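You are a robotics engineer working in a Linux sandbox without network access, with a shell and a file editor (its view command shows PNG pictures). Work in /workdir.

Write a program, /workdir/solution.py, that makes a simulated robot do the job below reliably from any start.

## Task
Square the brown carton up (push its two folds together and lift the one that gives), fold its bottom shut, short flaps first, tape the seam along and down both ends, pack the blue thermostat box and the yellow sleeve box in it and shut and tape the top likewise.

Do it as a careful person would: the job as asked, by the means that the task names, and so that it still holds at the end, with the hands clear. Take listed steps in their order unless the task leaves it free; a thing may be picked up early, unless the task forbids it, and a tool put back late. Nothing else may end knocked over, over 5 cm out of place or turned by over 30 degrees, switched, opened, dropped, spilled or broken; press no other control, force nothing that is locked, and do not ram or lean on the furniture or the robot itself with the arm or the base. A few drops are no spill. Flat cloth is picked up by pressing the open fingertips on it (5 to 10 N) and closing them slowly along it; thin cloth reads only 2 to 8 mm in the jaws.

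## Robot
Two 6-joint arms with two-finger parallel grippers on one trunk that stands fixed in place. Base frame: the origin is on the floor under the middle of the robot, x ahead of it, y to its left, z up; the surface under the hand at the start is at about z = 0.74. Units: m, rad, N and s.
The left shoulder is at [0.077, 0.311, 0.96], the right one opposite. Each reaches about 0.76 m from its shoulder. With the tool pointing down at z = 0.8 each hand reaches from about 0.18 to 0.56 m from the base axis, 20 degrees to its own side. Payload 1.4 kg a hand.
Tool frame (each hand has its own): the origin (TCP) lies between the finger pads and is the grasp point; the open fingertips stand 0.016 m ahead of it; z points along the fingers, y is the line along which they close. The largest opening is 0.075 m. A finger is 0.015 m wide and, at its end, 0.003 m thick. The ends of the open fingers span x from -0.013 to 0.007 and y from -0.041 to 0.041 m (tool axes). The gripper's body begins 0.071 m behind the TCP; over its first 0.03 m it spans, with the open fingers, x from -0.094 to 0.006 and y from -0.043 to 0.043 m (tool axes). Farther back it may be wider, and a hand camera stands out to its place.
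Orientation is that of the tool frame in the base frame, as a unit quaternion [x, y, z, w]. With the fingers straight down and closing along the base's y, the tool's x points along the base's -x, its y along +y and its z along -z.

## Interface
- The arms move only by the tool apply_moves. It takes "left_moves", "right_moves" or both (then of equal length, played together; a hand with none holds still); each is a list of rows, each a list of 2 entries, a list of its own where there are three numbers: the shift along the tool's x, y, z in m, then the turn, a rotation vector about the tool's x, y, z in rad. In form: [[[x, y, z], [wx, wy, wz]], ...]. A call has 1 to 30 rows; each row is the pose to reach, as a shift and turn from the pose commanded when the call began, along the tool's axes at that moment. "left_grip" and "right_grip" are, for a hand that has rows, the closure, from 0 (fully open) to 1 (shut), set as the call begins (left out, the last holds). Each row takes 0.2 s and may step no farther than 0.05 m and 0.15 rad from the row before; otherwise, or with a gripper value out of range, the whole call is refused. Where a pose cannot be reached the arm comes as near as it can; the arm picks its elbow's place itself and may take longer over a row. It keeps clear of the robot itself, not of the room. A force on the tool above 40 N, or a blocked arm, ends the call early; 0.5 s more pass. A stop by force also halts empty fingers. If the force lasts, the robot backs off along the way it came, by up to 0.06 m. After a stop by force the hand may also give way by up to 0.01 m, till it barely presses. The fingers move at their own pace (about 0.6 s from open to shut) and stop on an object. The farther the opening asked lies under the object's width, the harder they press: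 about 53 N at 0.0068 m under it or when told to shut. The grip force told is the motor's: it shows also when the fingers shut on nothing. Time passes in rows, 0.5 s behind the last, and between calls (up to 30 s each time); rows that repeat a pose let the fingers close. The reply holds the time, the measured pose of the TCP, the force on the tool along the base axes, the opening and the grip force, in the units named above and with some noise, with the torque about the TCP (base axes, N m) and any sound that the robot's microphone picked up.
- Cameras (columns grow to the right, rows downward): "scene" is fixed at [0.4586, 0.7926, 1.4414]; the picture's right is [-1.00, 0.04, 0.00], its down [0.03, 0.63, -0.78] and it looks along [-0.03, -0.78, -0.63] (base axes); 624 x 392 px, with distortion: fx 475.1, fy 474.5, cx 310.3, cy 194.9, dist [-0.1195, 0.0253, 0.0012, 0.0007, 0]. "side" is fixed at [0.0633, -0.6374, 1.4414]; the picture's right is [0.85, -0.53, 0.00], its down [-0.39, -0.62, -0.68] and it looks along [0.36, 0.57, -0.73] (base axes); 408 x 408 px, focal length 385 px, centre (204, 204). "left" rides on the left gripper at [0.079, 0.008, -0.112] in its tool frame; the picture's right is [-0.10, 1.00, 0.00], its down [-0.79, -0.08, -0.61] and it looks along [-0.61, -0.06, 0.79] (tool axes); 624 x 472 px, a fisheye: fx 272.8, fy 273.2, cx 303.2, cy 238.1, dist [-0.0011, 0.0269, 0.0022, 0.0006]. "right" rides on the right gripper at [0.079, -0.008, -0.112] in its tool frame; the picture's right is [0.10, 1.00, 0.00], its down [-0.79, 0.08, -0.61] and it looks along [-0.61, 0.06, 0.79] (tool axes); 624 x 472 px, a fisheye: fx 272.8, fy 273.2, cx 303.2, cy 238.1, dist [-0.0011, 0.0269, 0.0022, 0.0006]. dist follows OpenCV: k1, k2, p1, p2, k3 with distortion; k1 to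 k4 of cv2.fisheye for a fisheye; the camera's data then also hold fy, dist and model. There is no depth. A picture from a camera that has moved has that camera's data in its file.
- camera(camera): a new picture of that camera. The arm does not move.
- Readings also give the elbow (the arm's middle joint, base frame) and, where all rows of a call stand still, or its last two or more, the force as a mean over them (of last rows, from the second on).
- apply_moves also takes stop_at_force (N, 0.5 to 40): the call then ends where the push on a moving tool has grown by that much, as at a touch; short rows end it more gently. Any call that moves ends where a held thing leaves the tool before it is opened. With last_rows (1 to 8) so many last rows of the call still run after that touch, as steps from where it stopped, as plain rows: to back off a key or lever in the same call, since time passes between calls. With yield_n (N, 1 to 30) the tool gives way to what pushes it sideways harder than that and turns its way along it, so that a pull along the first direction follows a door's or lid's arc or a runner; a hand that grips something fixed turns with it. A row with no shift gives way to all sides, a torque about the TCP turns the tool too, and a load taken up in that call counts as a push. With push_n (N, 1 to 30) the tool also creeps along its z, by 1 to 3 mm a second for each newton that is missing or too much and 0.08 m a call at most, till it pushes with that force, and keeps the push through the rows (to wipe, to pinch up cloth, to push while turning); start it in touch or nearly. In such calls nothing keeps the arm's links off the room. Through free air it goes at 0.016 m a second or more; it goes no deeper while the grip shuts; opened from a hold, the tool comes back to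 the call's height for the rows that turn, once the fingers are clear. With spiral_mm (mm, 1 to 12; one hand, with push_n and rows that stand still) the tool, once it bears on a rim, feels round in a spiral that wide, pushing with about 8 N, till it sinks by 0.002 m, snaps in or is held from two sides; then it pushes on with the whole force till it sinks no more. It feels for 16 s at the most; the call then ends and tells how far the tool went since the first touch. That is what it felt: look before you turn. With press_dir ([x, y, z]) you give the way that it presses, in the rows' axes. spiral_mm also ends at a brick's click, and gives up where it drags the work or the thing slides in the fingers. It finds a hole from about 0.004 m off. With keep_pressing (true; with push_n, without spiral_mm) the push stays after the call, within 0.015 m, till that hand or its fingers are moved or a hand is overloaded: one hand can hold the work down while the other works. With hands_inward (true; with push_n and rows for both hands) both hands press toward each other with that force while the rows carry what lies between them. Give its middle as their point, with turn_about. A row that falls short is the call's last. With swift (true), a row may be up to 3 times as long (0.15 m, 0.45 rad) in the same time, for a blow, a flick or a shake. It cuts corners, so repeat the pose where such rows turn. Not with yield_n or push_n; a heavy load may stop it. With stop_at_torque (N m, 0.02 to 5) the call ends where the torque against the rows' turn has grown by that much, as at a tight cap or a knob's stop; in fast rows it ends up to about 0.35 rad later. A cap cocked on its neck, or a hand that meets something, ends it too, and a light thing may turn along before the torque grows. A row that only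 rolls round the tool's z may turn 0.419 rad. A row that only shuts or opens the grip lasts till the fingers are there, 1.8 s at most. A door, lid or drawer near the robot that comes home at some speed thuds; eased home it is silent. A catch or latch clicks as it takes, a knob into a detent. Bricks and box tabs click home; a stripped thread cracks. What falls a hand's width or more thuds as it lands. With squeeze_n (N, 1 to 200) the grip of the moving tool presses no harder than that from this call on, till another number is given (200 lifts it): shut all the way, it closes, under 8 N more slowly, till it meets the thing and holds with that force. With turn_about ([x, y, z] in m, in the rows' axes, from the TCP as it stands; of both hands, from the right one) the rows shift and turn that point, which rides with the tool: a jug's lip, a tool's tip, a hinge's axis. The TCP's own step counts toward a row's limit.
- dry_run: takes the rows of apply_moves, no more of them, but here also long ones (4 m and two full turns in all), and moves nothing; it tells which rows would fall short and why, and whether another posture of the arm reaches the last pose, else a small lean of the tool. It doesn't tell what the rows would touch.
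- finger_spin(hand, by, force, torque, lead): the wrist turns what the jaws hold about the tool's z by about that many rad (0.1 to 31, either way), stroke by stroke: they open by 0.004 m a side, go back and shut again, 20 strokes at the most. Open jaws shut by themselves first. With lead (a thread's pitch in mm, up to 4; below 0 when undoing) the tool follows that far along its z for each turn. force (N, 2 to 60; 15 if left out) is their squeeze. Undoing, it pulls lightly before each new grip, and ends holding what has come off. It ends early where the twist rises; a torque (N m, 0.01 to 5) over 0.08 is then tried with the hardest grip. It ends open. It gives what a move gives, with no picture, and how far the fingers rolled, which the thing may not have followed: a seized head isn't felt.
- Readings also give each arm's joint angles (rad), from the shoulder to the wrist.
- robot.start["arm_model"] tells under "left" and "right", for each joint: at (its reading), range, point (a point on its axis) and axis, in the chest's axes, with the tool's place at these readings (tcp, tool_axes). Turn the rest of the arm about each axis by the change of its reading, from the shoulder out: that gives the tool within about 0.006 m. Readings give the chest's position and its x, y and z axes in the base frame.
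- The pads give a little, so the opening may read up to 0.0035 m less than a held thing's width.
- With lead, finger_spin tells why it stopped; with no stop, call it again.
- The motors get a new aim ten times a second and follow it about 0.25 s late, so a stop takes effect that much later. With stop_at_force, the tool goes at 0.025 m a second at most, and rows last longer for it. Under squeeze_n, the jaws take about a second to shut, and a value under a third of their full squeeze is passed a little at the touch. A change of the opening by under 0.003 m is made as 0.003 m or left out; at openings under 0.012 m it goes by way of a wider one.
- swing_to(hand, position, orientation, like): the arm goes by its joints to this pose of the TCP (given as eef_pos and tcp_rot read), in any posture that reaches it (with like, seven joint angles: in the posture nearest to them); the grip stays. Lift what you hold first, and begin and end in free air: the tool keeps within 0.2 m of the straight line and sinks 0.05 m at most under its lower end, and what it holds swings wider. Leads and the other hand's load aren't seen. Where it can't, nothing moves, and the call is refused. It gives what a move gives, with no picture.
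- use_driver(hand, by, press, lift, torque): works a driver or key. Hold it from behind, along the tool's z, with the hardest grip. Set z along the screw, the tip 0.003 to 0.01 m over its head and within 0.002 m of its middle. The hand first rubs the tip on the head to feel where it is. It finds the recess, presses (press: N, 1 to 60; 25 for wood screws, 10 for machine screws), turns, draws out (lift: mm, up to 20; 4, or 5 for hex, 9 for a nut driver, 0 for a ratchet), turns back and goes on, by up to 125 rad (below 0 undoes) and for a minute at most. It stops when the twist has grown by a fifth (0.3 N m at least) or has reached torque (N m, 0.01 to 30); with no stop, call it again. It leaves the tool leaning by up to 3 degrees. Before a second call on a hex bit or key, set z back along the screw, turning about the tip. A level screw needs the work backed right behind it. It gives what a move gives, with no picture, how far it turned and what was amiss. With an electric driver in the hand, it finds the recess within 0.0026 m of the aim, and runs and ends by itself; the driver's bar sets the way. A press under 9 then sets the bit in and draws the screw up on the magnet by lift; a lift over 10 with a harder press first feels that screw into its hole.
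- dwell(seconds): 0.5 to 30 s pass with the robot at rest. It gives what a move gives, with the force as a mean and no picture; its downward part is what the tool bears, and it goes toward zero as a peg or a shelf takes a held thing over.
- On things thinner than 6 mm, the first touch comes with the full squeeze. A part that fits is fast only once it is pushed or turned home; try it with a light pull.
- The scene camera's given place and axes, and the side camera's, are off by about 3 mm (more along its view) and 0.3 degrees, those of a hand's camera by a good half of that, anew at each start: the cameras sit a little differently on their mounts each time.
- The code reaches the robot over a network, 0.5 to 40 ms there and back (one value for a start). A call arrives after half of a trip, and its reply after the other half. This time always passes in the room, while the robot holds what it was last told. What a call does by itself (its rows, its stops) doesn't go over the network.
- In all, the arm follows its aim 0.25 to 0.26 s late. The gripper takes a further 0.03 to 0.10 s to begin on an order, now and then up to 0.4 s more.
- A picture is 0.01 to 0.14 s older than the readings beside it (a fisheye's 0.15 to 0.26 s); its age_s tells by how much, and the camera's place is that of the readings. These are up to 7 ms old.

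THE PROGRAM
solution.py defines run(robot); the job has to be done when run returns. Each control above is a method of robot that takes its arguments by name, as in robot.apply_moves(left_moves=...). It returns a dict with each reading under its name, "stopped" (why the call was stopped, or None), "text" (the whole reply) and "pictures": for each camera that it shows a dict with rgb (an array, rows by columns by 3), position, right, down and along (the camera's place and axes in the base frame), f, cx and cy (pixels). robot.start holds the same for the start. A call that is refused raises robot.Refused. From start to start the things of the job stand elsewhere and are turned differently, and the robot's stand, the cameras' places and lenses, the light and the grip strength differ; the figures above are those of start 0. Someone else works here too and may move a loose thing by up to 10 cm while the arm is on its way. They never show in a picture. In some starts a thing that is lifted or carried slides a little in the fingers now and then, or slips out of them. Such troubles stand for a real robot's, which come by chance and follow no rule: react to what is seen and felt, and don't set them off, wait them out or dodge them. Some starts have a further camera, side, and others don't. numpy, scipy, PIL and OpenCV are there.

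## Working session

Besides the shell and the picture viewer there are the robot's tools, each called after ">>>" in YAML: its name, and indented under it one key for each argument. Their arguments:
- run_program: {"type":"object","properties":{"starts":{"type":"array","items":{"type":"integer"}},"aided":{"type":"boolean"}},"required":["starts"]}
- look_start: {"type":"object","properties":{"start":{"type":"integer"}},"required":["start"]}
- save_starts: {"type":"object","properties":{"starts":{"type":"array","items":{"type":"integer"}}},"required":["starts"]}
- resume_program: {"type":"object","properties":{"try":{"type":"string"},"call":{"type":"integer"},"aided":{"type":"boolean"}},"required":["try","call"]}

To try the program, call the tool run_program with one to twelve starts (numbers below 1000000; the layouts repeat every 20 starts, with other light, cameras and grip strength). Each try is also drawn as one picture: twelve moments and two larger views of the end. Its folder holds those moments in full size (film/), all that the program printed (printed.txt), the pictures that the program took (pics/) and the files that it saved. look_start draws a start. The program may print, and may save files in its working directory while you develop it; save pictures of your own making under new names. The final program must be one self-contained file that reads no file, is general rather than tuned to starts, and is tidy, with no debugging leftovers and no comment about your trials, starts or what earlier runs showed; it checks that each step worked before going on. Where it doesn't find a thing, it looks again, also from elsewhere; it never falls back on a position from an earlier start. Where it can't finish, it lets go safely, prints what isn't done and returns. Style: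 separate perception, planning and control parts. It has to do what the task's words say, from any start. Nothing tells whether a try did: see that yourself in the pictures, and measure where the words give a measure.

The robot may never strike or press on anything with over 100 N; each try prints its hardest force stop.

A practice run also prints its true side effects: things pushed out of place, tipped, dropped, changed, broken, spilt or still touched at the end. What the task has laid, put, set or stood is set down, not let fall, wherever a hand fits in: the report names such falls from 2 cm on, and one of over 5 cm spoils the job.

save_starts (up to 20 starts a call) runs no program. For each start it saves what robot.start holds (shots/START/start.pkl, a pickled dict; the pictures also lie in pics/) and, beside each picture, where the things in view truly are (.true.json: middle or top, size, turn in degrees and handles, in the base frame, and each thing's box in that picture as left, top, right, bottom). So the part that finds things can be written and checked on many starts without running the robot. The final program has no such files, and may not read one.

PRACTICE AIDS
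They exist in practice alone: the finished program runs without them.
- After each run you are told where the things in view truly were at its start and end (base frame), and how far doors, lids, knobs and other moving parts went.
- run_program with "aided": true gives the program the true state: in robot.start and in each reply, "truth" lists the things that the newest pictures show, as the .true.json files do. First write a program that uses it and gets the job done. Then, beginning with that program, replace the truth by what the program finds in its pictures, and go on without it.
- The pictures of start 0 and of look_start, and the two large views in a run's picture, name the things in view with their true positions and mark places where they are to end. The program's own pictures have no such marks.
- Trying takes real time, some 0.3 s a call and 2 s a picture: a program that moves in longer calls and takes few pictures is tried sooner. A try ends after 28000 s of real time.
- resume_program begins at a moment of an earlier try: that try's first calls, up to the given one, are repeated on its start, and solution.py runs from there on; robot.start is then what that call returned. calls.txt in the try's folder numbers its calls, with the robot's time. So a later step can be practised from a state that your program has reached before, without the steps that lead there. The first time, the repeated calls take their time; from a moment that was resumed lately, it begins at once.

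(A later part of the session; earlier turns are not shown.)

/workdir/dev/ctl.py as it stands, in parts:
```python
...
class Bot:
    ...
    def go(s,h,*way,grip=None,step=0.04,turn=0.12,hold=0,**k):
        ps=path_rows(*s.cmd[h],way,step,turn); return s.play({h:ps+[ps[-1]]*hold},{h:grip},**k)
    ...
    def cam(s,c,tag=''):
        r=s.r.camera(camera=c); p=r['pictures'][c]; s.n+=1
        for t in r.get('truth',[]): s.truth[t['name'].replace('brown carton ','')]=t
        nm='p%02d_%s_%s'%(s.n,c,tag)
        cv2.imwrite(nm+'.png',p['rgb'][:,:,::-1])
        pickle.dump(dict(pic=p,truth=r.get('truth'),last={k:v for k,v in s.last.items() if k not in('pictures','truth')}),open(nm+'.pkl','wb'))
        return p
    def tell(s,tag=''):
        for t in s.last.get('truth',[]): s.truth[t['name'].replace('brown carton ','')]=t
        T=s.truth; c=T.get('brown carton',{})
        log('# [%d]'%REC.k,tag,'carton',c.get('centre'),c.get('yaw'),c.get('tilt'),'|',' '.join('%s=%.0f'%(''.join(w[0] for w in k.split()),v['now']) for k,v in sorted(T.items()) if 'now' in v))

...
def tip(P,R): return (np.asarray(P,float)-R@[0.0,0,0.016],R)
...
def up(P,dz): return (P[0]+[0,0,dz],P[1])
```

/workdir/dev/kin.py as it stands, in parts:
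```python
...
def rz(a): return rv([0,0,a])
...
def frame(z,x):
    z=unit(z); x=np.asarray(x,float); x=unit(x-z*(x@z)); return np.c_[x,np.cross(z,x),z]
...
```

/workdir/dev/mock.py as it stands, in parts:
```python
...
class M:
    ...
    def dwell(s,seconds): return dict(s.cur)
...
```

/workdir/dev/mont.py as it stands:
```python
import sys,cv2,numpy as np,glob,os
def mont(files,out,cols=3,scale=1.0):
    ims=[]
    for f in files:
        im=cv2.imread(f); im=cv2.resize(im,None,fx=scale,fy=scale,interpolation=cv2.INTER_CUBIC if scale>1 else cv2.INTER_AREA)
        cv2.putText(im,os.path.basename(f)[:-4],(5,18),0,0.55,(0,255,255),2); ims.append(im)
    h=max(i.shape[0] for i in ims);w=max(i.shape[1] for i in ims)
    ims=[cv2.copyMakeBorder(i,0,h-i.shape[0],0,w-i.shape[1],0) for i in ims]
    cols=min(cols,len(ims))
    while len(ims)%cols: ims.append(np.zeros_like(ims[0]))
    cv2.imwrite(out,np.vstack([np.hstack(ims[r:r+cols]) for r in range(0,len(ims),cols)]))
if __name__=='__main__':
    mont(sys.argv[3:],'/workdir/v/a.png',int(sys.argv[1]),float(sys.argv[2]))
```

```bash
cd /workdir/dev; cat cam.py rec.py mk.sh mock.py lg.sh show.sh; cat exp5.py; cat exp5b.py | head -120
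```

```text
import cv2
def cam_axes(pic): return np.array([pic['right'],pic['down'],pic['along']],float)
def project(pic,P):
    c=(np.asarray(P,float)-pic['position'])@cam_axes(pic).T
    k=pic.get('dist'); model=pic.get('model')
    if model=='fisheye':
        r=np.hypot(c[...,0],c[...,1])+1e-12; t=np.arctan2(r,c[...,2]); t2=t*t
        s=t*(1+t2*(k[0]+t2*(k[1]+t2*(k[2]+t2*k[3]))))/r; x,y=c[...,0]*s,c[...,1]*s
    else:
        z=np.maximum(c[...,2],1e-3); x,y=c[...,0]/z,c[...,1]/z
        if k is not None:
            r2=np.minimum(x*x+y*y,1.2); g=1+r2*(k[0]+r2*(k[1]+r2*k[4]))
            x,y=x*g+2*k[2]*x*y+k[3]*(r2+2*x*x),y*g+k[2]*(r2+2*y*y)+2*k[3]*x*y
    return np.stack([pic['cx']+pic['f']*x,pic['cy']+pic.get('fy',pic['f'])*y],-1)
def rays(pic,uv):
    uv=np.asarray(uv,float); x=(uv[...,0]-pic['cx'])/pic['f']; y=(uv[...,1]-pic['cy'])/pic.get('fy',pic['f']); k=pic.get('dist')
    if pic.get('model')=='fisheye':
        d=np.hypot(x,y)+1e-12; t=d.copy()
        for _ in range(8): t2=t*t; t=d/(1+t2*(k[0]+t2*(k[1]+t2*(k[2]+t2*k[3]))))
        c=np.stack([x/d*np.sin(t),y/d*np.sin(t),np.cos(t)],-1)
    else:
        a,b=x,y
        if k is not None:
            for _ in range(10):
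                r2=a*a+b*b; g=1+r2*(k[0]+r2*(k[1]+r2*k[4]))
                a,b=(x-2*k[2]*a*b-k[3]*(r2+2*a*a))/g,(y-k[2]*(r2+2*b*b)-2*k[3]*a*b)/g
        c=np.stack([a,b,np.ones_like(a)],-1); c/=np.linalg.norm(c,axis=-1,keepdims=True)
    return c@cam_axes(pic)
def on_plane(pic,uv,z):
    d=rays(pic,uv); return pic['position']+d*((z-pic['position'][2])/d[...,2])[...,None]
def topview(pic,z,x0,x1,y0,y1,res):
    X,Y=np.meshgrid(np.arange(x1,x0,-res),np.arange(y1,y0,-res),indexing='ij')
    uv=project(pic,np.stack([X,Y,np.full_like(X,z)],-1)).astype(np.float32)
    return cv2.remap(pic['rgb'],uv[...,0],uv[...,1],cv2.INTER_LINEAR)

import pickle as _pk, os as _os, zlib as _z
class _Rec:
    """practice only: records replies, replays them up to the resumed call"""
    def __init__(s,robot):
        s._r=robot; s.Refused=robot.Refused; s.k=0; _os.makedirs('rec',exist_ok=True)
        if RESUME:
            s.start=s._load(0)[2]
        else:
            s.start=robot.start; s._save(0,('start',{},robot.start))
    def _save(s,k,x): open('rec/%04d.pkl'%k,'wb').write(_pk.dumps(x))
    def _load(s,k):
        f='/workdir/runs/%s/rec/%04d.pkl'%(RESUME[0],k)
        try: _os.link(f,'rec/%04d.pkl'%k)
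        except OSError: open('rec/%04d.pkl'%k,'wb').write(open(f,'rb').read())
        return _pk.load(open(f,'rb'))
    def __getattr__(s,name):
        def call(**a):
            s.k+=1
            if RESUME and s.k<=RESUME[1]:
                n,a0,r=s._load(s.k)
                if n!=name: raise SystemExit('replay mismatch at %d: %s %s'%(s.k,n,name))
                for key in a:
                    if key.endswith('_moves') and (key not in a0 or np.abs(np.array(a[key][-1])-np.array(a0[key][-1])).max()>2e-3):
                        print('replay differs at',s.k,key)
                if s.k==RESUME[1]: log('======== live from call',s.k)
                if isinstance(r,str): raise s.Refused(r)
                return r
            try: r=getattr(s._r,name)(**a)
            except s.Refused as e:
                s._save(s.k,(name,a,str(e))); raise
            s._save(s.k,(name,a,r)); return r
        return call
_run=run
def run(robot):
    global REC
    REC=_Rec(robot)
    try: _run(REC)
    except SystemExit as e: print('exit:',e)
#!/bin/bash
# mk.sh exp.py [try call]
cd /workdir/dev
( cat kin.py ctl.py $1; if [ -n "$2" ]; then echo "RESUME=('$2',$3)"; else echo "RESUME=None"; fi; cat rec.py ) > ../solution.py
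import sys,pickle,numpy as np,os
os.system('rm -rf /tmp/mock'); os.makedirs('/tmp/mock',exist_ok=True); os.chdir('/tmp/mock')
ns={}; exec(compile(open('/workdir/solution.py').read(),'solution.py','exec'),ns); ns['MOCK']=True
from scipy.spatial.transform import Rotation as Rot
class M:
    class Refused(Exception): pass
    def __init__(s,a):
        if a.isdigit(): s.start=pickle.load(open(f'/workdir/shots/{a}/start.pkl','rb'))
        else:
            s.start=pickle.load(open('/workdir/shots/0/start.pkl','rb')); d=pickle.load(open(a,'rb')); s.start.update(d['last']); s.start['truth']=d['truth'] or []
        if a.isdigit():
            import json,glob
            s.start['truth']=[t for f in glob.glob(f'/workdir/shots/{a}/pics/*.true.json') for t in json.load(open(f))['things']]
        s.cur=dict(s.start); s.cur['text']=''
    def set(s,h,p,R):
        s.cur[h+'_eef_pos']=list(p); s.cur[h+'_tcp_rot']=Rot.from_matrix(R).as_quat().tolist()
        q=ns['ik'](h,p,R)
        if q is not None: s.cur[h+'_joint angles']=[q[0],q[1],0,*q[2:]]
    def apply_moves(s,**k):
        for h in('left','right'):
            if h+'_moves' in k:
                p,R=ns['pose'](s.cur,h); d,w=k[h+'_moves'][-1]; s.set(h,p+R@d,R@Rot.from_rotvec(w).as_matrix())
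        return dict(s.cur)
    def swing_to(s,hand,position,orientation,like=None):
        s.set(hand,np.array(position),Rot.from_quat(orientation).as_matrix()); return dict(s.cur)
    def camera(s,camera): return dict(s.cur)
    def dwell(s,seconds): return dict(s.cur)
m=M(sys.argv[1])
if ns['RESUME']:
    for k in range(ns['RESUME'][1]+1):
        r=pickle.load(open('/workdir/runs/%s/rec/%04d.pkl'%(ns['RESUME'][0],k),'rb'))[2]
        if isinstance(r,dict): m.cur.update({a:v for a,v in r.items() if a not in('pictures','text','stopped')})
ns['run'](m); ns['LOGF'].close()
print(''.join(l for l in open('log.txt') if not l.startswith(('   TEXT',' r [',' l [',' swing','#'))))
#!/bin/bash
R=$(ls -d /workdir/runs/* | tail -1); echo $R; date; if grep -q "======== live" $R/log.txt; then sed -n '/======== live/,$p' $R/log.txt; else cat $R/log.txt; fi | grep -E "${1:-.}" | cut -c1-200; tail -5 $R/printed.txt | cut -c1-300
#!/bin/bash
# show.sh cols scale pattern...   (last run)
R=$(ls -d /workdir/runs/* | tail -1); c=$1; s=$2; shift; shift
F=""; for p in "$@"; do F="$F $(ls $R/$p*.png)"; done
python3 /workdir/dev/mont.py $c $s $F
def run(robot):
    b=Bot(robot); b.cam('scene'); T=b.truth; c=T['brown carton']
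    J=lambda h,P,**k: b.go(h,*jway(h,b.cmd[h],P),**k)
    R=rz(-89*D)@DOWN; P=(np.array([0.406,0.105,0.765]),R)
    J('left',up(P,0.1)); b.go('left',P,step=0.02); b.grip('left',1,7,squeeze_n=12); b.go('left',up(P,0.06),step=0.02)
    P=(np.array([0.33,0.24,0.765]),rz(0)@DOWN); b.go('left',up(P,0.06),P,step=0.02); b.grip('left',0,squeeze_n=200); b.go('left',up(P,0.1))
    C=np.array(c['centre']); C[2]=0.74; Q=rz((c['yaw']+90)*D)
    W=lambda x,y,z: C+Q@[x,y,z]
    RL=Q@frame(dirv(-80,35),[-1,0,0]); RR=Q@frame([0,0.45,-1],[0,1,0])
    b.both(jway('left',b.cmd['left'],tip(W(0,0.125,0.15),RL)),jway('right',b.cmd['right'],tip(W(0,-0.28,0.15),RR)),1,1)
    b.both([tip(W(0,0.125,0.03),RL)],[tip(W(0,-0.28,0.03),RR)])
    b.go('left',tip(W(0,0.125,-0.02),RL),stop_at_force=8); b.cam('left')
    b.go('right',tip(W(0,-0.28,-0.02),RR),stop_at_force=8)
    zl=(b.cmd['left'][0]+RL@[0,0,0.016])[2]-0.74; zr=(b.cmd['right'][0]+RR@[0,0,0.016])[2]-0.74; log(zl,zr)
    b.both([tip(W(0,0.105,zl+0.001),RL)],[tip(W(0,-0.26,zr+0.001),RR)],step=0.005); b.cam('right'); b.tell()
    arc=lambda a: tip(W(0,-0.110-0.148*np.cos(a*D),zr+0.144*np.sin(a*D)),RR)
    a0=0
    for a in (20,50,90,110,125):
        b.go('right',*[arc(x) for x in np.arange(a0+5,a+1,5)],step=0.02); a0=a; b.cam('scene'); b.tell(a)
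    b.cam('left');b.cam('right')
    b.go('right',*[arc(x) for x in np.arange(120,69,-5)],step=0.02); b.cam('scene'); b.tell('rel')
def run(robot):
    b=Bot(robot); b.cam('scene'); T=b.truth; c=T['brown carton']
    J=lambda h,P,**k: b.go(h,*jway(h,b.cmd[h],P),**k)
    R=rz(-89*D)@DOWN; P=(np.array([0.406,0.105,0.765]),R)
    J('left',up(P,0.1)); b.go('left',P,step=0.02); b.grip('left',1,7,squeeze_n=12); b.go('left',up(P,0.06),step=0.02)
    P=(np.array([0.33,0.24,0.765]),rz(0)@DOWN); b.go('left',up(P,0.06),P,step=0.02); b.grip('left',0,squeeze_n=200); b.go('left',up(P,0.1))
    C=np.array(c['centre']); C[2]=0.74; Q=rz((c['yaw']+90)*D)
    W=lambda x,y,z: C+Q@[x,y,z]
    RL=Q@frame(dirv(-80,35),[-1,0,0]); RR=Q@frame([0,0.45,-1],[0,1,0])
    b.both(jway('left',b.cmd['left'],tip(W(0,0.125,0.15),RL)),jway('right',b.cmd['right'],tip(W(0,-0.28,0.15),RR)),1,1)
    b.both([tip(W(0,0.125,0.03),RL)],[tip(W(0,-0.28,0.03),RR)])
    b.go('left',tip(W(0,0.125,-0.02),RL),stop_at_force=8); b.cam('left')
    b.go('right',tip(W(0,-0.28,-0.02),RR),stop_at_force=8)
    zl=(b.cmd['left'][0]+RL@[0,0,0.016])[2]-0.74; zr=(b.cmd['right'][0]+RR@[0,0,0.016])[2]-0.74; log(zl,zr)
    b.both([tip(W(0,0.105,zl+0.001),RL)],[tip(W(0,-0.26,zr+0.001),RR)],step=0.005); b.cam('right'); b.tell()
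    arc=lambda a: tip(W(0,-0.110-0.148*np.cos(a*D),zr+0.144*np.sin(a*D)),RR)
    a0=0
    for a in (20,50,90,110,125):
        b.go('right',*[arc(x) for x in np.arange(a0+5,a+1,5)],step=0.02); a0=a; b.cam('scene'); b.tell(a)
    b.cam('left');b.cam('right')
    b.go('right',*[arc(x) for x in np.arange(120,69,-5)],step=0.02); b.cam('scene'); b.tell('rel')
    b.go('right',*[arc(x) for x in np.arange(65,39,-5)],step=0.02); b.cam('scene'); b.tell('rel40')
    b.go('right',*[arc(x) for x in np.arange(35,14,-5)],step=0.02); b.cam('scene'); b.tell('rel15')
    robot.dwell(seconds=10); b.cam('scene'); b.tell('rel15')
```

View /workdir/start0/pics/000_scene.png

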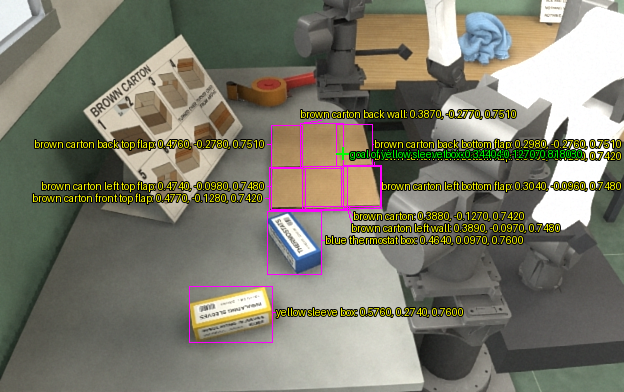

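```bash
cd /workdir; cat runs/010_start19/log.txt | grep '#' ; ls runs/010_start19; python3 -c "
import json
d=json.load(open('shots/19/pics/000_scene.true.json'))
for t in d['things']: print(t)
"; dev/show.sh 3 1 p0 p1
```

```text
# [15]  carton [0.401, -0.147, 0.742] -87.0 0 | bbf=0 btf=0 bw=178 fbf=0 ftf=0 lbf=0 ltf=0 lw=2 rbf=-0 rw=2
# [17] 20 carton [0.403, -0.148, 0.752] -86.0 6 | bbf=0 btf=0 bw=178 fbf=0 ftf=0 lbf=0 ltf=0 lw=2 rbf=-0 rw=2
# [19] 50 carton [0.403, -0.148, 0.742] -86.0 0 | bbf=0 btf=0 bw=139 fbf=0 ftf=0 lbf=0 ltf=0 lw=41 rbf=-0 rw=41
# [21] 90 carton [0.403, -0.148, 0.743] -86.0 1 | bbf=0 btf=0 bw=84 fbf=0 ftf=0 lbf=0 ltf=0 lw=96 rbf=-0 rtf=-0 rw=96
# [23] 110 carton [0.403, -0.15, 0.743] -86.0 1 | bbf=0 btf=0 bw=64 fbf=0 ftf=0 lbf=0 ltf=0 lw=116 rbf=-0 rtf=-0 rw=116
# [25] 125 carton [0.401, -0.163, 0.749] -87.0 4 | bbf=0 btf=0 bw=45 fbf=0 ftf=0 lbf=0 ltf=2 lw=135 rbf=-0 rtf=-0 rw=135
# [29] rel carton [0.401, -0.161, 0.742] -87.0 0 | bbf=0 btf=0 bw=102 fbf=0 ftf=0 lbf=0 ltf=1 lw=78 rbf=-0 rtf=-0 rw=78
# [31] rel40 carton [0.401, -0.161, 0.742] -87.0 0 | bbf=0 btf=0 bw=106 fbf=0 ftf=0 lbf=0 ltf=1 lw=74 rbf=-0 rtf=-0 rw=74
# [33] rel15 carton [0.401, -0.161, 0.742] -87.0 0 | bbf=0 btf=0 bw=106 fbf=0 ftf=0 lbf=0 ltf=1 lw=74 rbf=-0 rtf=-0 rw=74
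# [35] rel15 carton [0.401, -0.161, 0.742] -87.0 0 | bbf=0 btf=0 bw=106 fbf=0 ftf=0 lbf=0 ltf=1 lw=74 rbf=-0 rtf=-0 rw=74
calls.txt
film
film.png
log.txt
p01_scene_.pkl
p01_scene_.png
p02_left_.pkl
p02_left_.png
p03_right_.pkl
p03_right_.png
p04_scene_.pkl
p04_scene_.png
p05_scene_.pkl
p05_scene_.png
p06_scene_.pkl
p06_scene_.png
p07_scene_.pkl
p07_scene_.png
p08_scene_.pkl
p08_scene_.png
p09_left_.pkl
p09_left_.png
p10_right_.pkl
p10_right_.png
p11_scene_.pkl
p11_scene_.png
p12_scene_.pkl
p12_scene_.png
p13_scene_.pkl
p13_scene_.png
p14_scene_.pkl
p14_scene_.png
pics
printed.txt
rec
solution.py
{'name': 'brown carton', 'centre': [0.4, -0.152, 0.742], 'size': [0.21, 0.101, 0.004], 'yaw': -87.0, 'tilt': 0, 'foot_top_z': [0.74, 0.743]}
{'name': 'blue thermostat box', 'centre': [0.406, 0.105, 0.76], 'size': [0.135, 0.054, 0.04], 'yaw': -89.0, 'tilt': 0, 'foot_top_z': [0.74, 0.78], 'box': [210, 148, 254, 190]}
{'name': 'brown carton inside', 'top': [0.356, -0.154, 0.818], 'size': [0.198, 0.138], 'yaw': -87.0}
{'name': 'yellow sleeve box', 'centre': [0.52, 0.207, 0.76], 'size': [0.135, 0.054, 0.04], 'yaw': -124.0, 'tilt': 0, 'foot_top_z': [0.74, 0.78], 'box': [236, 133, 244, 154]}
{'name': 'brown carton left bottom flap', 'centre': [0.314, -0.127, 0.748], 'handles': [[0.286, -0.152, 0.749]], 'moves': 'turns', 'axis': [0.05, -1.0, 0.03], 'pivot': [0.352, -0.125, 0.748], 'now': 0.0, 'shut_open': [90.0, 0.0], 'box': [218, 213, 280, 265]}
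{'name': 'brown carton front bottom flap', 'centre': [0.312, -0.157, 0.742], 'handles': [[0.28, -0.124, 0.742]], 'moves': 'turns', 'axis': [-0.05, 1.0, 0.0], 'pivot': [0.35, -0.155, 0.742], 'now': 0.0, 'shut_open': [90.0, 0.0], 'box': [217, 229, 280, 286]}
{'name': 'brown carton left wall', 'centre': [0.399, -0.122, 0.748], 'moves': 'turns', 'axis': [-1.0, -0.05, 0.0], 'pivot': [0.403, -0.197, 0.749], 'now': 2.0, 'shut_open': [90.0, 0.0], 'box': [243, 194, 313, 246]}
{'name': 'brown carton back bottom flap', 'centre': [0.32, -0.306, 0.751], 'handles': [[0.292, -0.342, 0.751]], 'moves': 'turns', 'axis': [0.05, -1.0, 0.0], 'pivot': [0.358, -0.304, 0.751], 'now': 0.0, 'shut_open': [90.0, 0.0], 'box': [253, 248, 347, 335]}
{'name': 'brown carton left top flap', 'centre': [0.484, -0.118, 0.748], 'handles': [[0.513, -0.116, 0.748]], 'moves': 'turns', 'axis': [-0.05, 1.0, -0.03], 'pivot': [0.445, -0.12, 0.748], 'now': 0.0, 'shut_open': [90.0, 0.0], 'box': [275, 182, 336, 226]}
{'name': 'brown carton back wall', 'centre': [0.408, -0.302, 0.751], 'moves': 'turns', 'axis': [-1.0, -0.05, 0.0], 'pivot': [0.414, -0.407, 0.749], 'now': 178.0, 'shut_open': [90.0, 0.0], 'box': [280, 225, 383, 312]}
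{'name': 'brown carton front top flap', 'centre': [0.489, -0.147, 0.742], 'handles': [[0.519, -0.146, 0.742]], 'moves': 'turns', 'axis': [0.05, -1.0, 0.0], 'pivot': [0.451, -0.149, 0.742], 'now': 0.0, 'shut_open': [90.0, 0.0], 'box': [301, 184, 337, 226]}
{'name': 'brown carton right bottom flap', 'centre': [0.325, -0.336, 0.744], 'handles': [[0.294, -0.314, 0.744]], 'moves': 'turns', 'axis': [-0.05, 1.0, -0.03], 'pivot': [0.363, -0.334, 0.744], 'now': -0.0, 'shut_open': [90.0, 0.0], 'box': [319, 311, 347, 334]}
{'name': 'brown carton right wall', 'centre': [0.41, -0.332, 0.744], 'moves': 'turns', 'axis': [-1.0, -0.05, 0.0], 'pivot': [0.406, -0.257, 0.743], 'now': 2.0, 'shut_open': [90.0, 0.0], 'box': [350, 285, 381, 311]}
{'name': 'brown carton back top flap', 'centre': [0.497, -0.297, 0.751], 'handles': [[0.527, -0.296, 0.751]], 'moves': 'turns', 'axis': [-0.05, 1.0, 0.0], 'pivot': [0.459, -0.299, 0.751], 'now': 0.0, 'shut_open': [90.0, 0.0], 'box': [316, 210, 406, 281]}
```

View /workdir/v/a.png

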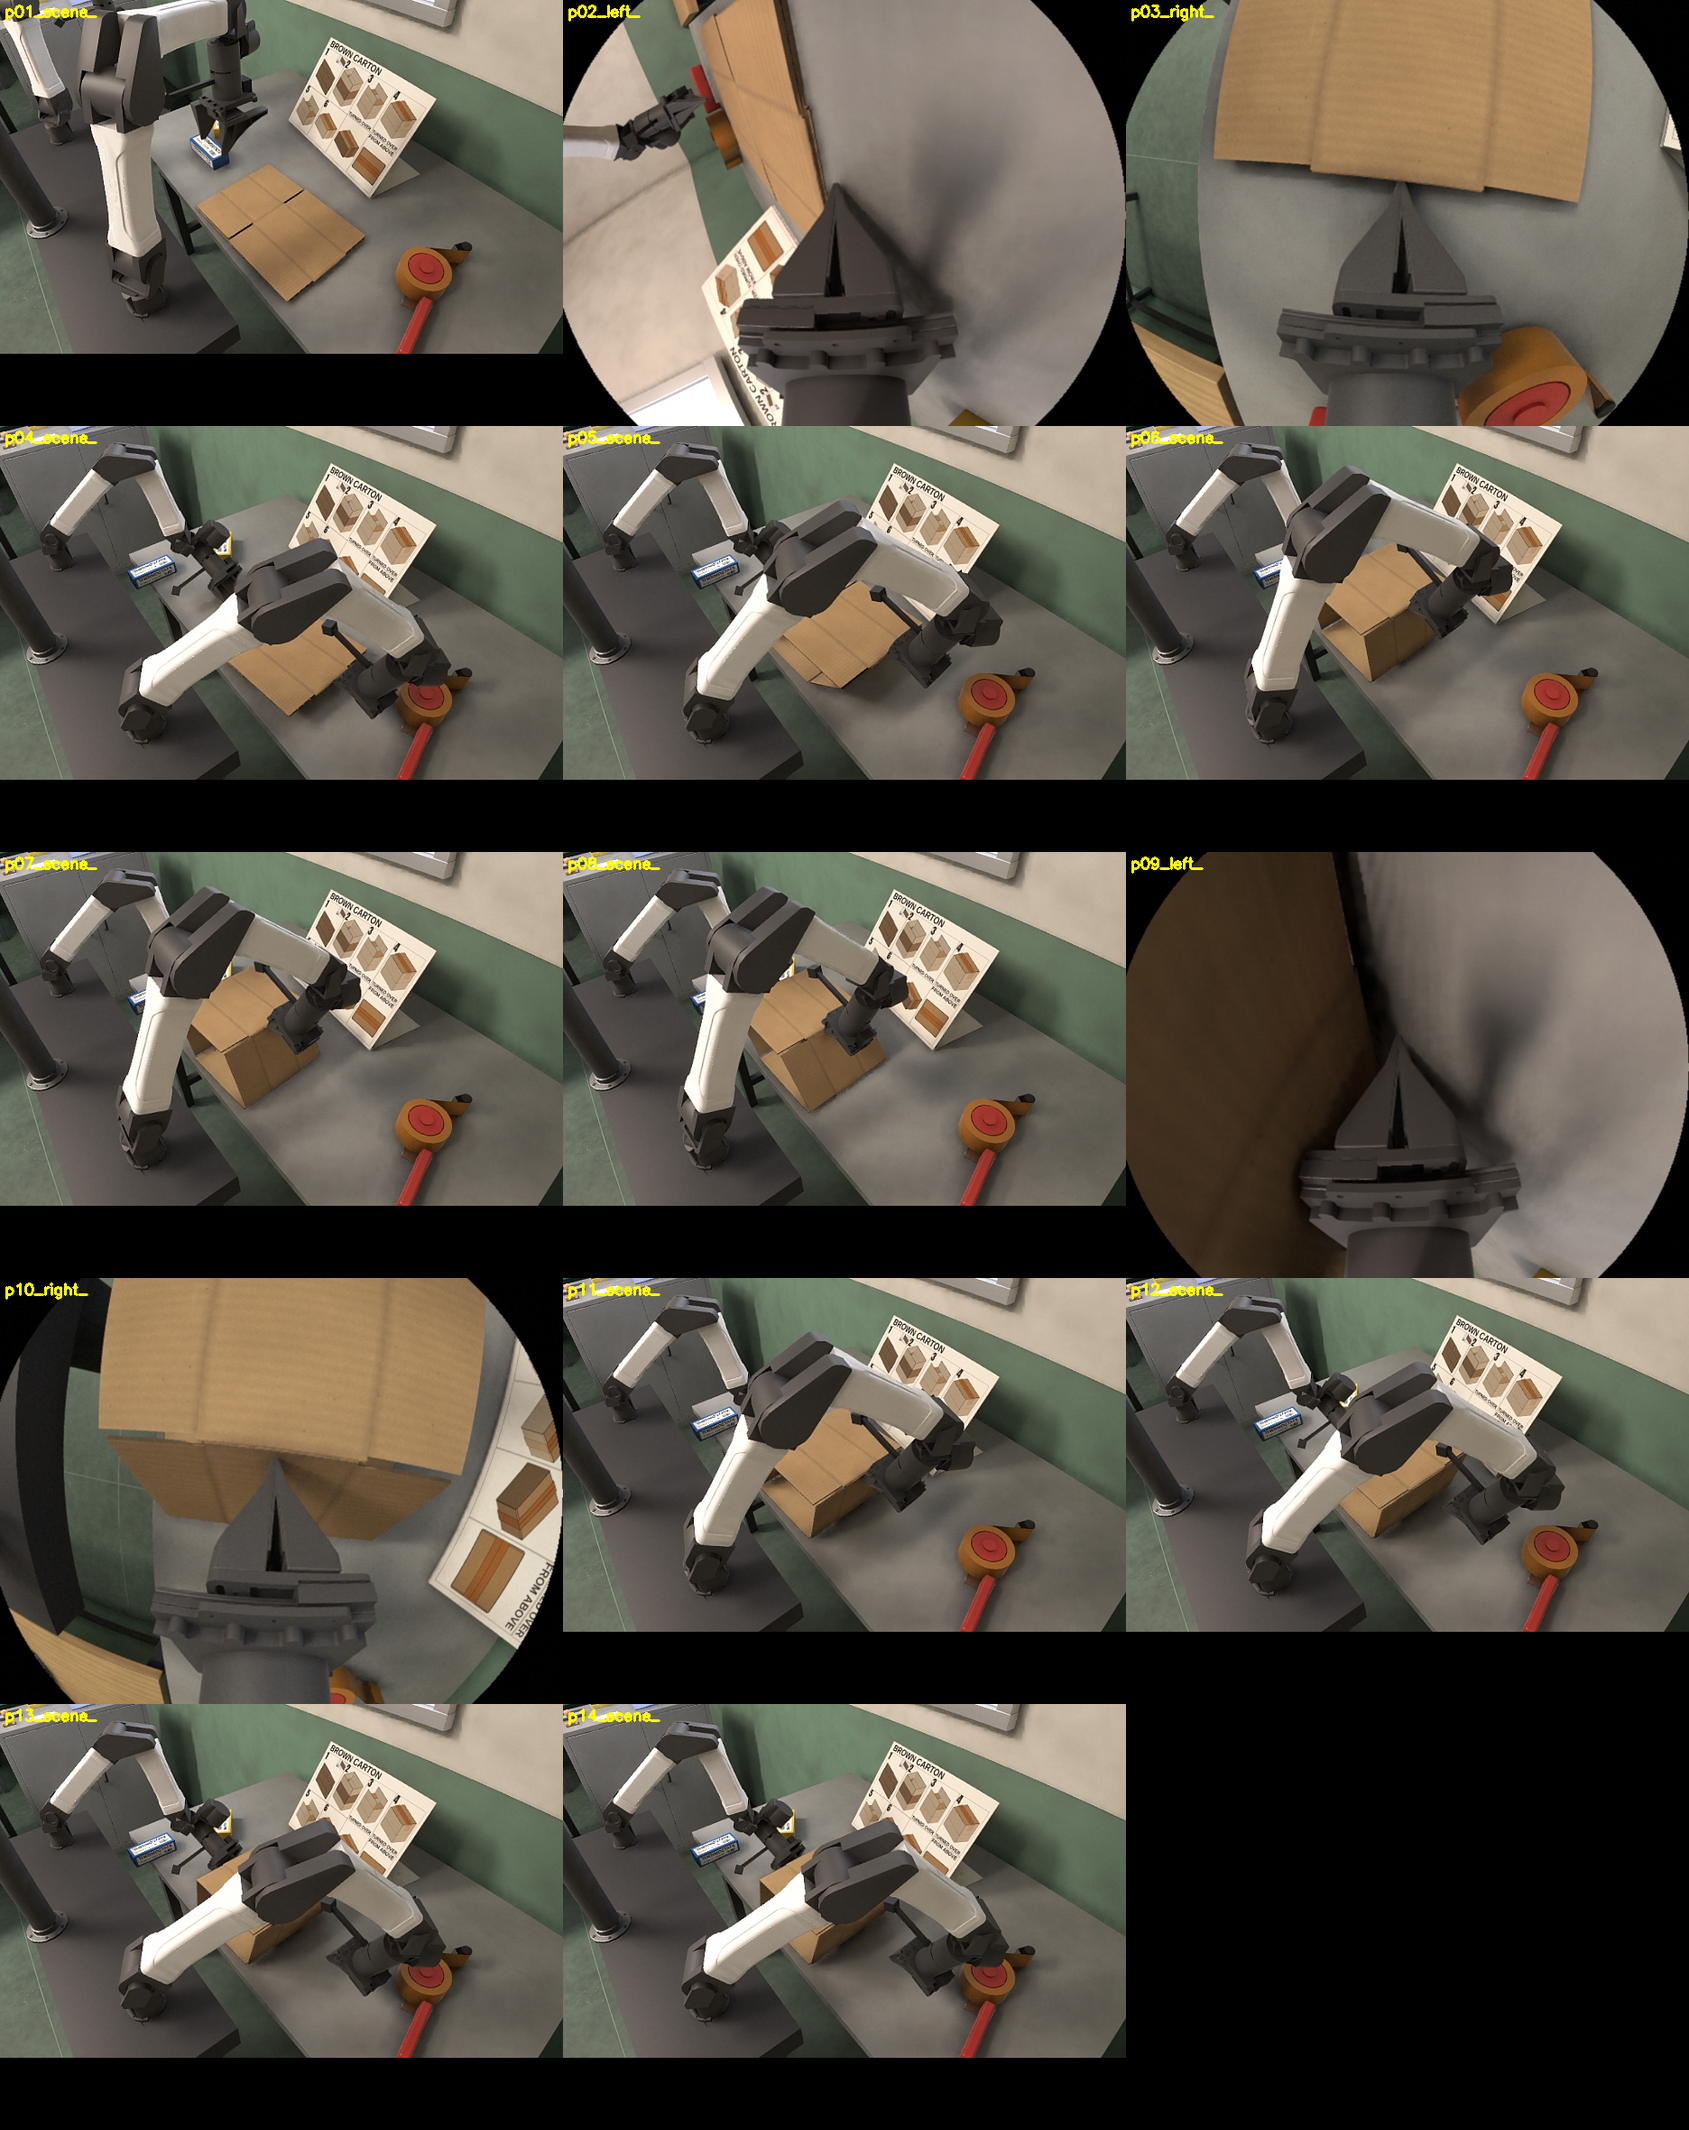

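```bash
cd /workdir/dev; cp exp5b.py exp6.py; cat >> exp6.py <<'EOF'
    # live from 35
    arc=lambda a,r=0.0: tip(W(0,-0.110-0.012-(0.148+r)*np.cos(a*D),zr+(0.144+r)*np.sin(a*D)),RR)
    b.go('left',tip(W(0,0.095,zl+0.001),RL),step=0.005)
    b.go('right',*[arc(x) for x in np.arange(20,116,5)],step=0.02); b.cam('scene'); b.tell('115')
    robot.dwell(seconds=30); b.cam('scene'); b.tell('115 held')
    b.go('right',*[arc(x) for x in np.arange(110,39,-5)],step=0.02); b.cam('scene'); b.tell('rel')
    b.go('right',*[arc(x) for x in np.arange(45,116,5)],step=0.02); b.cam('scene'); b.tell('115')
    b.go('right',*[arc(x) for x in np.arange(110,39,-5)],step=0.02); b.cam('scene'); b.tell('rel')
EOF
./mk.sh exp6.py 010_start19 35; tail -3 ../runs/010_start19/calls.txt; sed -n 1,40p ../runs/010_start19/log.txt | cut -c1-170
```

```text
33 43.8 s camera
34 54.3 s dwell
35 54.3 s camera
 l [2] t=5.0 p [0.4063 0.107  0.8645] err [ 0.3  2.  -0.5] [-0.   0.2  0.5] F [-5.1, 3.7, 0.0] w 0.0749
 l [3] t=6.5 p [0.4055 0.1038 0.7666] err [-0.5 -1.2  1.6] [-0.   0.2 -0. ] F [0.5, -0.3, 1.3] w 0.0749
 l [4] t=9.8 p [0.4046 0.1041 0.7649] err [-1.4 -0.9 -0.1] [-0.   0.3  0.1] F [3.2, -3.1, -0.5] w 0.0544
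 l [5] t=10.9 p [0.4053 0.1049 0.8212] err [-0.7 -0.1 -3.8] [-0.2  0.4  0.1] F [4.9, -3.3, -4.2] w 0.0534
 l [6] t=14.7 p [0.335 0.241 0.766] err [5. 1. 1.] [ 0.3 -0.9 -0.1] F [0.8, 0.2, 3.9] w 0.0531
 l [7] t=16.2 p [0.3332 0.2408 0.7654] err [3.2 0.8 0.4] [ 0.3 -0.8 -0.2] F [0.1, -0.3, 1.2] w 0.0749
 l [8] t=17.3 p [0.3291 0.2395 0.8639] err [-0.9 -0.5 -1.1] [ 0.5 -0.2 -0.3] F [0.1, 0.6, -3.0] w 0.0749
 l [9] t=22.2 p [ 0.3904 -0.0128  0.8997] err [-0.1  1.6  0.5] [ 0.5  0.  -0.1] F [-1.5, 1.6, 1.5] w 0.0
 r [9] t=22.2 p [ 0.4127 -0.4375  0.9071] err [-2.3  0.7  2.5] [-0.3 -0.2  0.4] F [2.7, -2.1, 1.1] w 0.0
 l [10] t=23.4 p [ 0.3922 -0.0127  0.7802] err [1.7 1.7 1. ] [0.4 0.1 0.1] F [-4.3, 1.1, 3.5] w 0.0
 r [10] t=23.4 p [ 0.4128 -0.4381  0.7887] err [-2.2  0.1  4.1] [-0.3 -0.2  0.5] F [1.3, -2.3, -0.2] w 0.0
 l [11] t=25.9 p [ 0.3916 -0.0144  0.7451] err [ 1.1  0.  15.9] [-1.4 -0.  -0.7] F [3.0, 0.6, -2.7] w 0.0
   TEXT ["stopped in row 2 (left hand): the force on the tool changed by as much as was asked; the commanded pose now lies on the row's line, as far along as 
 r [13] t=28.4 p [ 0.4119 -0.4368  0.7555] err [-3.1  1.4 20.9] [ 0.3 -0.2  0.4] F [2.1, -2.4, -0.2] w 0.0
   TEXT ["stopped in row 2 (right hand): the force on the tool changed by as much as was asked; the commanded pose now lies on the row's line, as far along as
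-0.004077222981616724 0.0009092559171982595
 l [14] t=29.7 p [ 0.3943 -0.03    0.7461] err [2.7 4.4 0. ] [0.4 0.4 0.1] F [-3.8, 9.9, 7.2] w 0.0
 r [14] t=29.7 p [ 0.4172 -0.4255  0.7554] err [ 3.2 -7.3 -1.1] [-1.4 -1.  -0.1] F [3.9, -9.8, 3.7] w 0.0
# [15]  carton [0.401, -0.147, 0.742] -87.0 0 | bbf=0 btf=0 bw=178 fbf=0 ftf=0 lbf=0 ltf=0 lw=2 rbf=-0 rw=2
 r [16] t=31.1 p [ 0.4209 -0.4221  0.7959] err [  7.5 -14.8  -8.9] [-4.1 -1.6  0.3] F [1.6, -7.8, -1.9] w 0.0
# [17] 20 carton [0.403, -0.148, 0.752] -86.0 6 | bbf=0 btf=0 bw=178 fbf=0 ftf=0 lbf=0 ltf=0 lw=2 rbf=-0 rw=2
 r [18] t=32.8 p [ 0.4183 -0.383   0.8548] err [  7.2 -19.6 -11. ] [-6.  -1.8  0.5] F [2.8, -12.0, 4.4] w 0.0
# [19] 50 carton [0.403, -0.148, 0.742] -86.0 0 | bbf=0 btf=0 bw=139 fbf=0 ftf=0 lbf=0 ltf=0 lw=41 rbf=-0 rw=41
 r [20] t=35.0 p [ 0.4097 -0.2594  0.9065] err [3.6 9.  7. ] [ 3.  -0.9 -0.5] F [5.1, -2.8, 7.2] w 0.0
# [21] 90 carton [0.403, -0.148, 0.743] -86.0 1 | bbf=0 btf=0 bw=84 fbf=0 ftf=0 lbf=0 ltf=0 lw=96 rbf=-0 rtf=-0 rw=96
 r [22] t=36.3 p [ 0.4059 -0.2091  0.8958] err [2.4 8.8 5. ] [ 3.3 -0.4 -0. ] F [5.1, -1.6, 3.6] w 0.0
# [23] 110 carton [0.403, -0.15, 0.743] -86.0 1 | bbf=0 btf=0 bw=64 fbf=0 ftf=0 lbf=0 ltf=0 lw=116 rbf=-0 rtf=-0 rw=116
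 r [24] t=37.5 p [ 0.4    -0.1859  0.8711] err [-1.7 -2.3 -2.4] [-0.4  0.2  0.1] F [-1.5, -5.7, 5.2] w 0.0
# [25] 125 carton [0.401, -0.163, 0.749] -87.0 4 | bbf=0 btf=0 bw=45 fbf=0 ftf=0 lbf=0 ltf=2 lw=135 rbf=-0 rtf=-0 rw=135
 r [28] t=40.3 p [ 0.4111 -0.319   0.8872] err [ 2.4 -0.  -3.6] [-0.5 -0.2 -0.1] F [-4.7, 2.5, 0.3] w 0.0
======== live from call 29
# [29] rel carton [0.401, -0.161, 0.742] -87.0 0 | bbf=0 btf=0 bw=102 fbf=0 ftf=0 lbf=0 ltf=1 lw=78 rbf=-0 rtf=-0 rw=78
 r [30] t=42.2 p [ 0.4121 -0.3791  0.8468] err [ 0.1  2.5 -1.3] [-0.1  0.1 -0.2] F [-5.9, 3.9, 0.6] w 0.0
# [31] rel40 carton [0.401, -0.161, 0.742] -87.0 0 | bbf=0 btf=0 bw=106 fbf=0 ftf=0 lbf=0 ltf=1 lw=74 rbf=-0 rtf=-0 rw=74
 r [32] t=43.7 p [ 0.4151 -0.4117  0.7919] err [ 1.5 -0.5 -0.9] [-0.2  0.1 -0.2] F [-4.6, 4.4, 1.9] w 0.0
# [33] rel15 carton [0.401, -0.161, 0.742] -87.0 0 | bbf=0 btf=0 bw=106 fbf=0 ftf=0 lbf=0 ltf=1 lw=74 rbf=-0 rtf=-0 rw=74
# [35] rel15 carton [0.401, -0.161, 0.742] -87.0 0 | bbf=0 btf=0 bw=106 fbf=0 ftf=0 lbf=0 ltf=1 lw=74 rbf=-0 rtf=-0 rw=74
```

>>> resume_program:
  try: "010_start19"
  call: 35
  aided: true

```text
start 19: the program ran to its end; ended at 101 s after 11 calls; force stops 0; side effects: none; picture: runs/011_start19/film.png
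truly, at the start (base frame, m): brown carton middle [0.4, -0.152, 0.742], turned -87.0 degrees; blue thermostat box middle [0.406, 0.105, 0.76], turned -89.0 degrees; brown carton inside top [0.356, -0.154, 0.818], turned -87.0 degrees; yellow sleeve box middle [0.52, 0.207, 0.76], turned -124.0 degrees; brown carton left bottom flap middle [0.314, -0.127, 0.748], turned to 0.0 degrees (shut 90.0, open 0.0); brown carton front bottom flap middle [0.312, -0.157, 0.742], turned to 0.0 degrees (shut 90.0, open 0.0); brown carton left wall middle [0.399, -0.122, 0.748], turned to 2.0 degrees (shut 90.0, open 0.0); brown carton back bottom flap middle [0.32, -0.306, 0.751], turned to 0.0 degrees (shut 90.0, open 0.0); brown carton left top flap middle [0.484, -0.118, 0.748], turned to 0.0 degrees (shut 90.0, open 0.0); brown carton back wall middle [0.408, -0.302, 0.751], turned to 178.0 degrees (shut 90.0, open 0.0); brown carton front top flap middle [0.489, -0.147, 0.742], turned to 0.0 degrees (shut 90.0, open 0.0); brown carton right bottom flap middle [0.325, -0.336, 0.744], turned to -0.0 degrees (shut 90.0, open 0.0); brown carton right wall middle [0.41, -0.332, 0.744], turned to 2.0 degrees (shut 90.0, open 0.0); brown carton back top flap middle [0.497, -0.297, 0.751], turned to 0.0 degrees (shut 90.0, open 0.0)
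truly, at the end (base frame, m): brown carton middle [0.403, -0.163, 0.742], turned -86.0 degrees; blue thermostat box middle [0.28, 0.238, 0.76], turned 1.0 degrees; yellow sleeve box middle [0.52, 0.207, 0.76], turned -124.0 degrees; brown carton left wall middle [0.397, -0.076, 0.816], turned to 74.2 degrees (shut 90.0, open 0.0); brown carton right wall middle [0.411, -0.29, 0.815], turned to 74.2 degrees (shut 90.0, open 0.0); brown carton left bottom flap middle [0.312, -0.082, 0.816], turned to -0.0 degrees (shut 90.0, open 0.0); brown carton left top flap middle [0.482, -0.072, 0.816], turned to 1.3 degrees (shut 90.0, open 0.0); brown carton right bottom flap middle [0.326, -0.295, 0.815], turned to -0.0 degrees (shut 90.0, open 0.0); brown carton right top flap middle [0.496, -0.284, 0.815], turned to -0.0 degrees (shut 90.0, open 0.0); brown carton front bottom flap middle [0.314, -0.169, 0.742], turned to 0.2 degrees (shut 90.0, open 0.0); brown carton front top flap middle [0.491, -0.157, 0.742], turned to 0.0 degrees (shut 90.0, open 0.0); brown carton back wall middle [0.405, -0.203, 0.89], turned to 105.8 degrees (shut 90.0, open 0.0); brown carton back bottom flap middle [0.317, -0.209, 0.89], turned to 0.0 degrees (shut 90.0, open 0.0); brown carton back top flap middle [0.494, -0.197, 0.89], turned to 0.0 degrees (shut 90.0, open 0.0); red tape gun middle [0.515, -0.572, 0.769], turned 17.0 degrees; leaflet middle [0.773, -0.123, 0.873], turned -98.0 degrees
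truly, parts that move: brown carton left bottom flap turns from 90 (shut) to 0 (open) degrees: 0 at the start, 0 to 0 on the way, -0 at the end; brown carton front bottom flap turns from 90 (shut) to 0 (open) degrees: 0 at the start, 0 to 0.2 on the way, 0.2 at the end; brown carton left wall turns from 90 (shut) to 0 (open) degrees: 2 at the start, 2 to 119.5 on the way, 74.2 at the end; brown carton back bottom flap turns from 90 (shut) to 0 (open) degrees: 0 at the start, 0 to 0 on the way, 0 at the end; brown carton left top flap turns from 90 (shut) to 0 (open) degrees: 0 at the start, 0 to 1.3 on the way, 1.3 at the end; brown carton back wall turns from 90 (shut) to 0 (open) degrees: 178 at the start, 60.5 to 178 on the way, 105.8 at the end; brown carton front top flap turns from 90 (shut) to 0 (open) degrees: 0 at the start, 0 to 0 on the way, 0 at the end; brown carton right bottom flap turns from 90 (shut) to 0 (open) degrees: -0 at the start, -0 to -0 on the way, -0 at the end
```

```bash
cd /workdir/dev; ./lg.sh
```

```text
/workdir/runs/011_start19
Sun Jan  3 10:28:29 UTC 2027
======== live from call 35
# [35] rel15 carton [0.401, -0.161, 0.742] -87.0 0 | bbf=0 btf=0 bw=106 fbf=0 ftf=0 lbf=0 ltf=1 lw=74 rbf=-0 rtf=-0 rw=74
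 l [36] t=55.4 p [ 0.3918 -0.0428  0.746 ] err [-0.3  1.6 -0.1] [0.4 0.3 0. ] F [-3.1, 2.6, 3.2] w 0.0
 r [37] t=59.9 p [ 0.4033 -0.222   0.8809] err [-0.2 -4.1 -5.1] [-1.2  0.1  0.1] F [3.5, -2.8, 0.1] w 0.0
# [38] 115 carton [0.403, -0.164, 0.743] -86.0 0 | bbf=0 btf=0 bw=62 fbf=0 ftf=0 lbf=0 ltf=1 lw=118 rbf=-0 rtf=-0 rw=118
# [40] 115 held carton [0.403, -0.164, 0.743] -86.0 0 | bbf=0 btf=0 bw=62 fbf=0 ftf=0 lbf=0 ltf=1 lw=118 rbf=-0 rtf=-0 rw=118
 r [41] t=94.0 p [ 0.4135 -0.393   0.8479] err [ 0.8  0.6 -0.2] [-0.2  0.1 -0.2] F [-5.4, 5.3, 1.4] w 0.0
# [42] rel carton [0.403, -0.165, 0.742] -86.0 0 | bbf=0 btf=0 bw=106 fbf=0 ftf=0 lbf=-0 ltf=1 lw=74 rbf=-0 rtf=-0 rw=74
 r [43] t=97.6 p [ 0.4027 -0.2194  0.8798] err [-0.8 -1.5 -6.2] [-1.1  0.1  0.3] F [5.5, -1.3, 0.1] w 0.0
# [44] 115 carton [0.403, -0.163, 0.743] -86.0 1 | bbf=0 btf=0 bw=60 fbf=0 ftf=0 lbf=-0 ltf=1 lw=120 rbf=-0 rtf=-0 rw=120
 r [45] t=101.1 p [ 0.413  -0.3925  0.8461] err [ 0.3  1.1 -2. ] [-0.2  0.1 -0.2] F [-5.3, 4.5, 0.6] w 0.0
# [46] rel carton [0.403, -0.163, 0.742] -86.0 0 | bbf=0 btf=0 bw=106 fbf=0 ftf=0 lbf=-0 ltf=1 lw=74 rbf=-0 rtf=-0 rw=74
```

```bash
cd /workdir/dev; cp exp5b.py exp6.py; cat >> exp6.py <<'EOF'
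    # live from 35
    c=b.truth['brown carton']; C=np.array(c['centre']); C[2]=0.74; Q=rz((c['yaw']+90)*D)
    b.go('left',tip(W(0,0.2,0.03),RL),tip(W(0,0.25,0.2),RL))
    pt=lambda a,r=0: W(0,-0.105+0.04-(0.147+r)*np.cos(a*D),0.004+(0.147+r)*np.sin(a*D))
    R2=Q@frame([0,0.2,-1],[0,1,0])
    b.go('right',up(b.cmd['right'],0.16),tip(pt(74)+[0,0,0.03],R2))
    b.go('right',tip(pt(74),R2)); b.cam('scene'); b.tell('touch')
    a0=74
    for a in (90,120,150,164):
        b.go('right',*[tip(pt(x,-0.008 if x<150 else -0.002),R2) for x in np.linspace(a0,a,int((a-a0)/4)+1)],step=0.02); a0=a; b.cam('scene'); b.tell(a)
    b.go('right',*[tip(pt(x,0.0),R2) for x in np.linspace(164,100,16)],tip(pt(95,0.03),R2),step=0.02); b.cam('scene'); b.tell('rel')
EOF
./mk.sh exp6.py 010_start19 35; python3 mock.py 19 | tail -5
```

```text
-0.004077222981616724 0.0009092559171982595
======== live from call 35
LOW MARGIN right -0.01852720698892396 [ 0.4136 -0.4112  0.9528] [-0.5482  0.685   1.1512  1.5544  1.2254  0.9265]
```

>>> resume_program:
  try: "010_start19"
  call: 35
  aided: true

```text
start 19: the program ran to its end; ended at 57 s after 1 calls; force stops 0; side effects: none; picture: runs/012_start19/film.png
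truly, at the start (base frame, m): brown carton middle [0.4, -0.152, 0.742], turned -87.0 degrees; blue thermostat box middle [0.406, 0.105, 0.76], turned -89.0 degrees; brown carton inside top [0.356, -0.154, 0.818], turned -87.0 degrees; yellow sleeve box middle [0.52, 0.207, 0.76], turned -124.0 degrees; brown carton left bottom flap middle [0.314, -0.127, 0.748], turned to 0.0 degrees (shut 90.0, open 0.0); brown carton front bottom flap middle [0.312, -0.157, 0.742], turned to 0.0 degrees (shut 90.0, open 0.0); brown carton left wall middle [0.399, -0.122, 0.748], turned to 2.0 degrees (shut 90.0, open 0.0); brown carton back bottom flap middle [0.32, -0.306, 0.751], turned to 0.0 degrees (shut 90.0, open 0.0); brown carton left top flap middle [0.484, -0.118, 0.748], turned to 0.0 degrees (shut 90.0, open 0.0); brown carton back wall middle [0.408, -0.302, 0.751], turned to 178.0 degrees (shut 90.0, open 0.0); brown carton front top flap middle [0.489, -0.147, 0.742], turned to 0.0 degrees (shut 90.0, open 0.0); brown carton right bottom flap middle [0.325, -0.336, 0.744], turned to -0.0 degrees (shut 90.0, open 0.0); brown carton right wall middle [0.41, -0.332, 0.744], turned to 2.0 degrees (shut 90.0, open 0.0); brown carton back top flap middle [0.497, -0.297, 0.751], turned to 0.0 degrees (shut 90.0, open 0.0)
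truly, at the end (base frame, m): brown carton middle [0.401, -0.161, 0.742], turned -87.0 degrees; blue thermostat box middle [0.28, 0.238, 0.76], turned 1.0 degrees; yellow sleeve box middle [0.52, 0.207, 0.76], turned -124.0 degrees; brown carton right wall middle [0.409, -0.288, 0.815], turned to 74.2 degrees (shut 90.0, open 0.0); brown carton right top flap middle [0.493, -0.283, 0.815], turned to -0.0 degrees (shut 90.0, open 0.0); brown carton right bottom flap middle [0.324, -0.293, 0.815], turned to -0.0 degrees (shut 90.0, open 0.0); red tape gun middle [0.515, -0.572, 0.769], turned 17.0 degrees; brown carton back wall middle [0.404, -0.202, 0.89], turned to 105.8 degrees (shut 90.0, open 0.0); brown carton left wall middle [0.396, -0.075, 0.816], turned to 74.2 degrees (shut 90.0, open 0.0); brown carton back top flap middle [0.492, -0.197, 0.89], turned to 0.0 degrees (shut 90.0, open 0.0); brown carton left bottom flap middle [0.312, -0.08, 0.816], turned to 0.0 degrees (shut 90.0, open 0.0); brown carton back bottom flap middle [0.315, -0.207, 0.89], turned to 0.0 degrees (shut 90.0, open 0.0); brown carton left top flap middle [0.481, -0.071, 0.816], turned to 1.3 degrees (shut 90.0, open 0.0); brown carton front top flap middle [0.49, -0.156, 0.742], turned to 0.0 degrees (shut 90.0, open 0.0); brown carton front bottom flap middle [0.313, -0.166, 0.742], turned to 0.2 degrees (shut 90.0, open 0.0); leaflet middle [0.773, -0.123, 0.873], turned -98.0 degrees
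truly, parts that move: brown carton left bottom flap turns from 90 (shut) to 0 (open) degrees: 0 at the start, 0 to 0 on the way, 0 at the end; brown carton front bottom flap turns from 90 (shut) to 0 (open) degrees: 0 at the start, 0 to 0.2 on the way, 0.2 at the end; brown carton left wall turns from 90 (shut) to 0 (open) degrees: 2 at the start, 2 to 74.2 on the way, 74.2 at the end; brown carton back bottom flap turns from 90 (shut) to 0 (open) degrees: 0 at the start, 0 to 0 on the way, 0 at the end; brown carton left top flap turns from 90 (shut) to 0 (open) degrees: 0 at the start, 0 to 1.3 on the way, 1.3 at the end; brown carton back wall turns from 90 (shut) to 0 (open) degrees: 178 at the start, 105.8 to 178 on the way, 105.8 at the end; brown carton front top flap turns from 90 (shut) to 0 (open) degrees: 0 at the start, 0 to 0 on the way, 0 at the end; brown carton right bottom flap turns from 90 (shut) to 0 (open) degrees: -0 at the start, -0 to -0 on the way, -0 at the end
exit: margin
```

```bash
cd /workdir/dev; ./lg.sh
```

```text
/workdir/runs/012_start19
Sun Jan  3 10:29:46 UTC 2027
======== live from call 35
# [35] rel15 carton [0.401, -0.161, 0.742] -87.0 0 | bbf=0 btf=0 bw=106 fbf=0 ftf=0 lbf=0 ltf=1 lw=74 rbf=-0 rtf=-0 rw=74
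 l [36] t=56.6 p [0.3876 0.0992 0.951 ] err [ 2.6 -2.2  1.8] [0.7 0.4 0.6] F [-0.8, -0.9, -2.6] w 0.0
LOW MARGIN right -0.01852720698892396 [ 0.4136 -0.4112  0.9528] [-0.5482  0.685   1.1512  1.5544  1.2254  0.9265]
exit: margin
```

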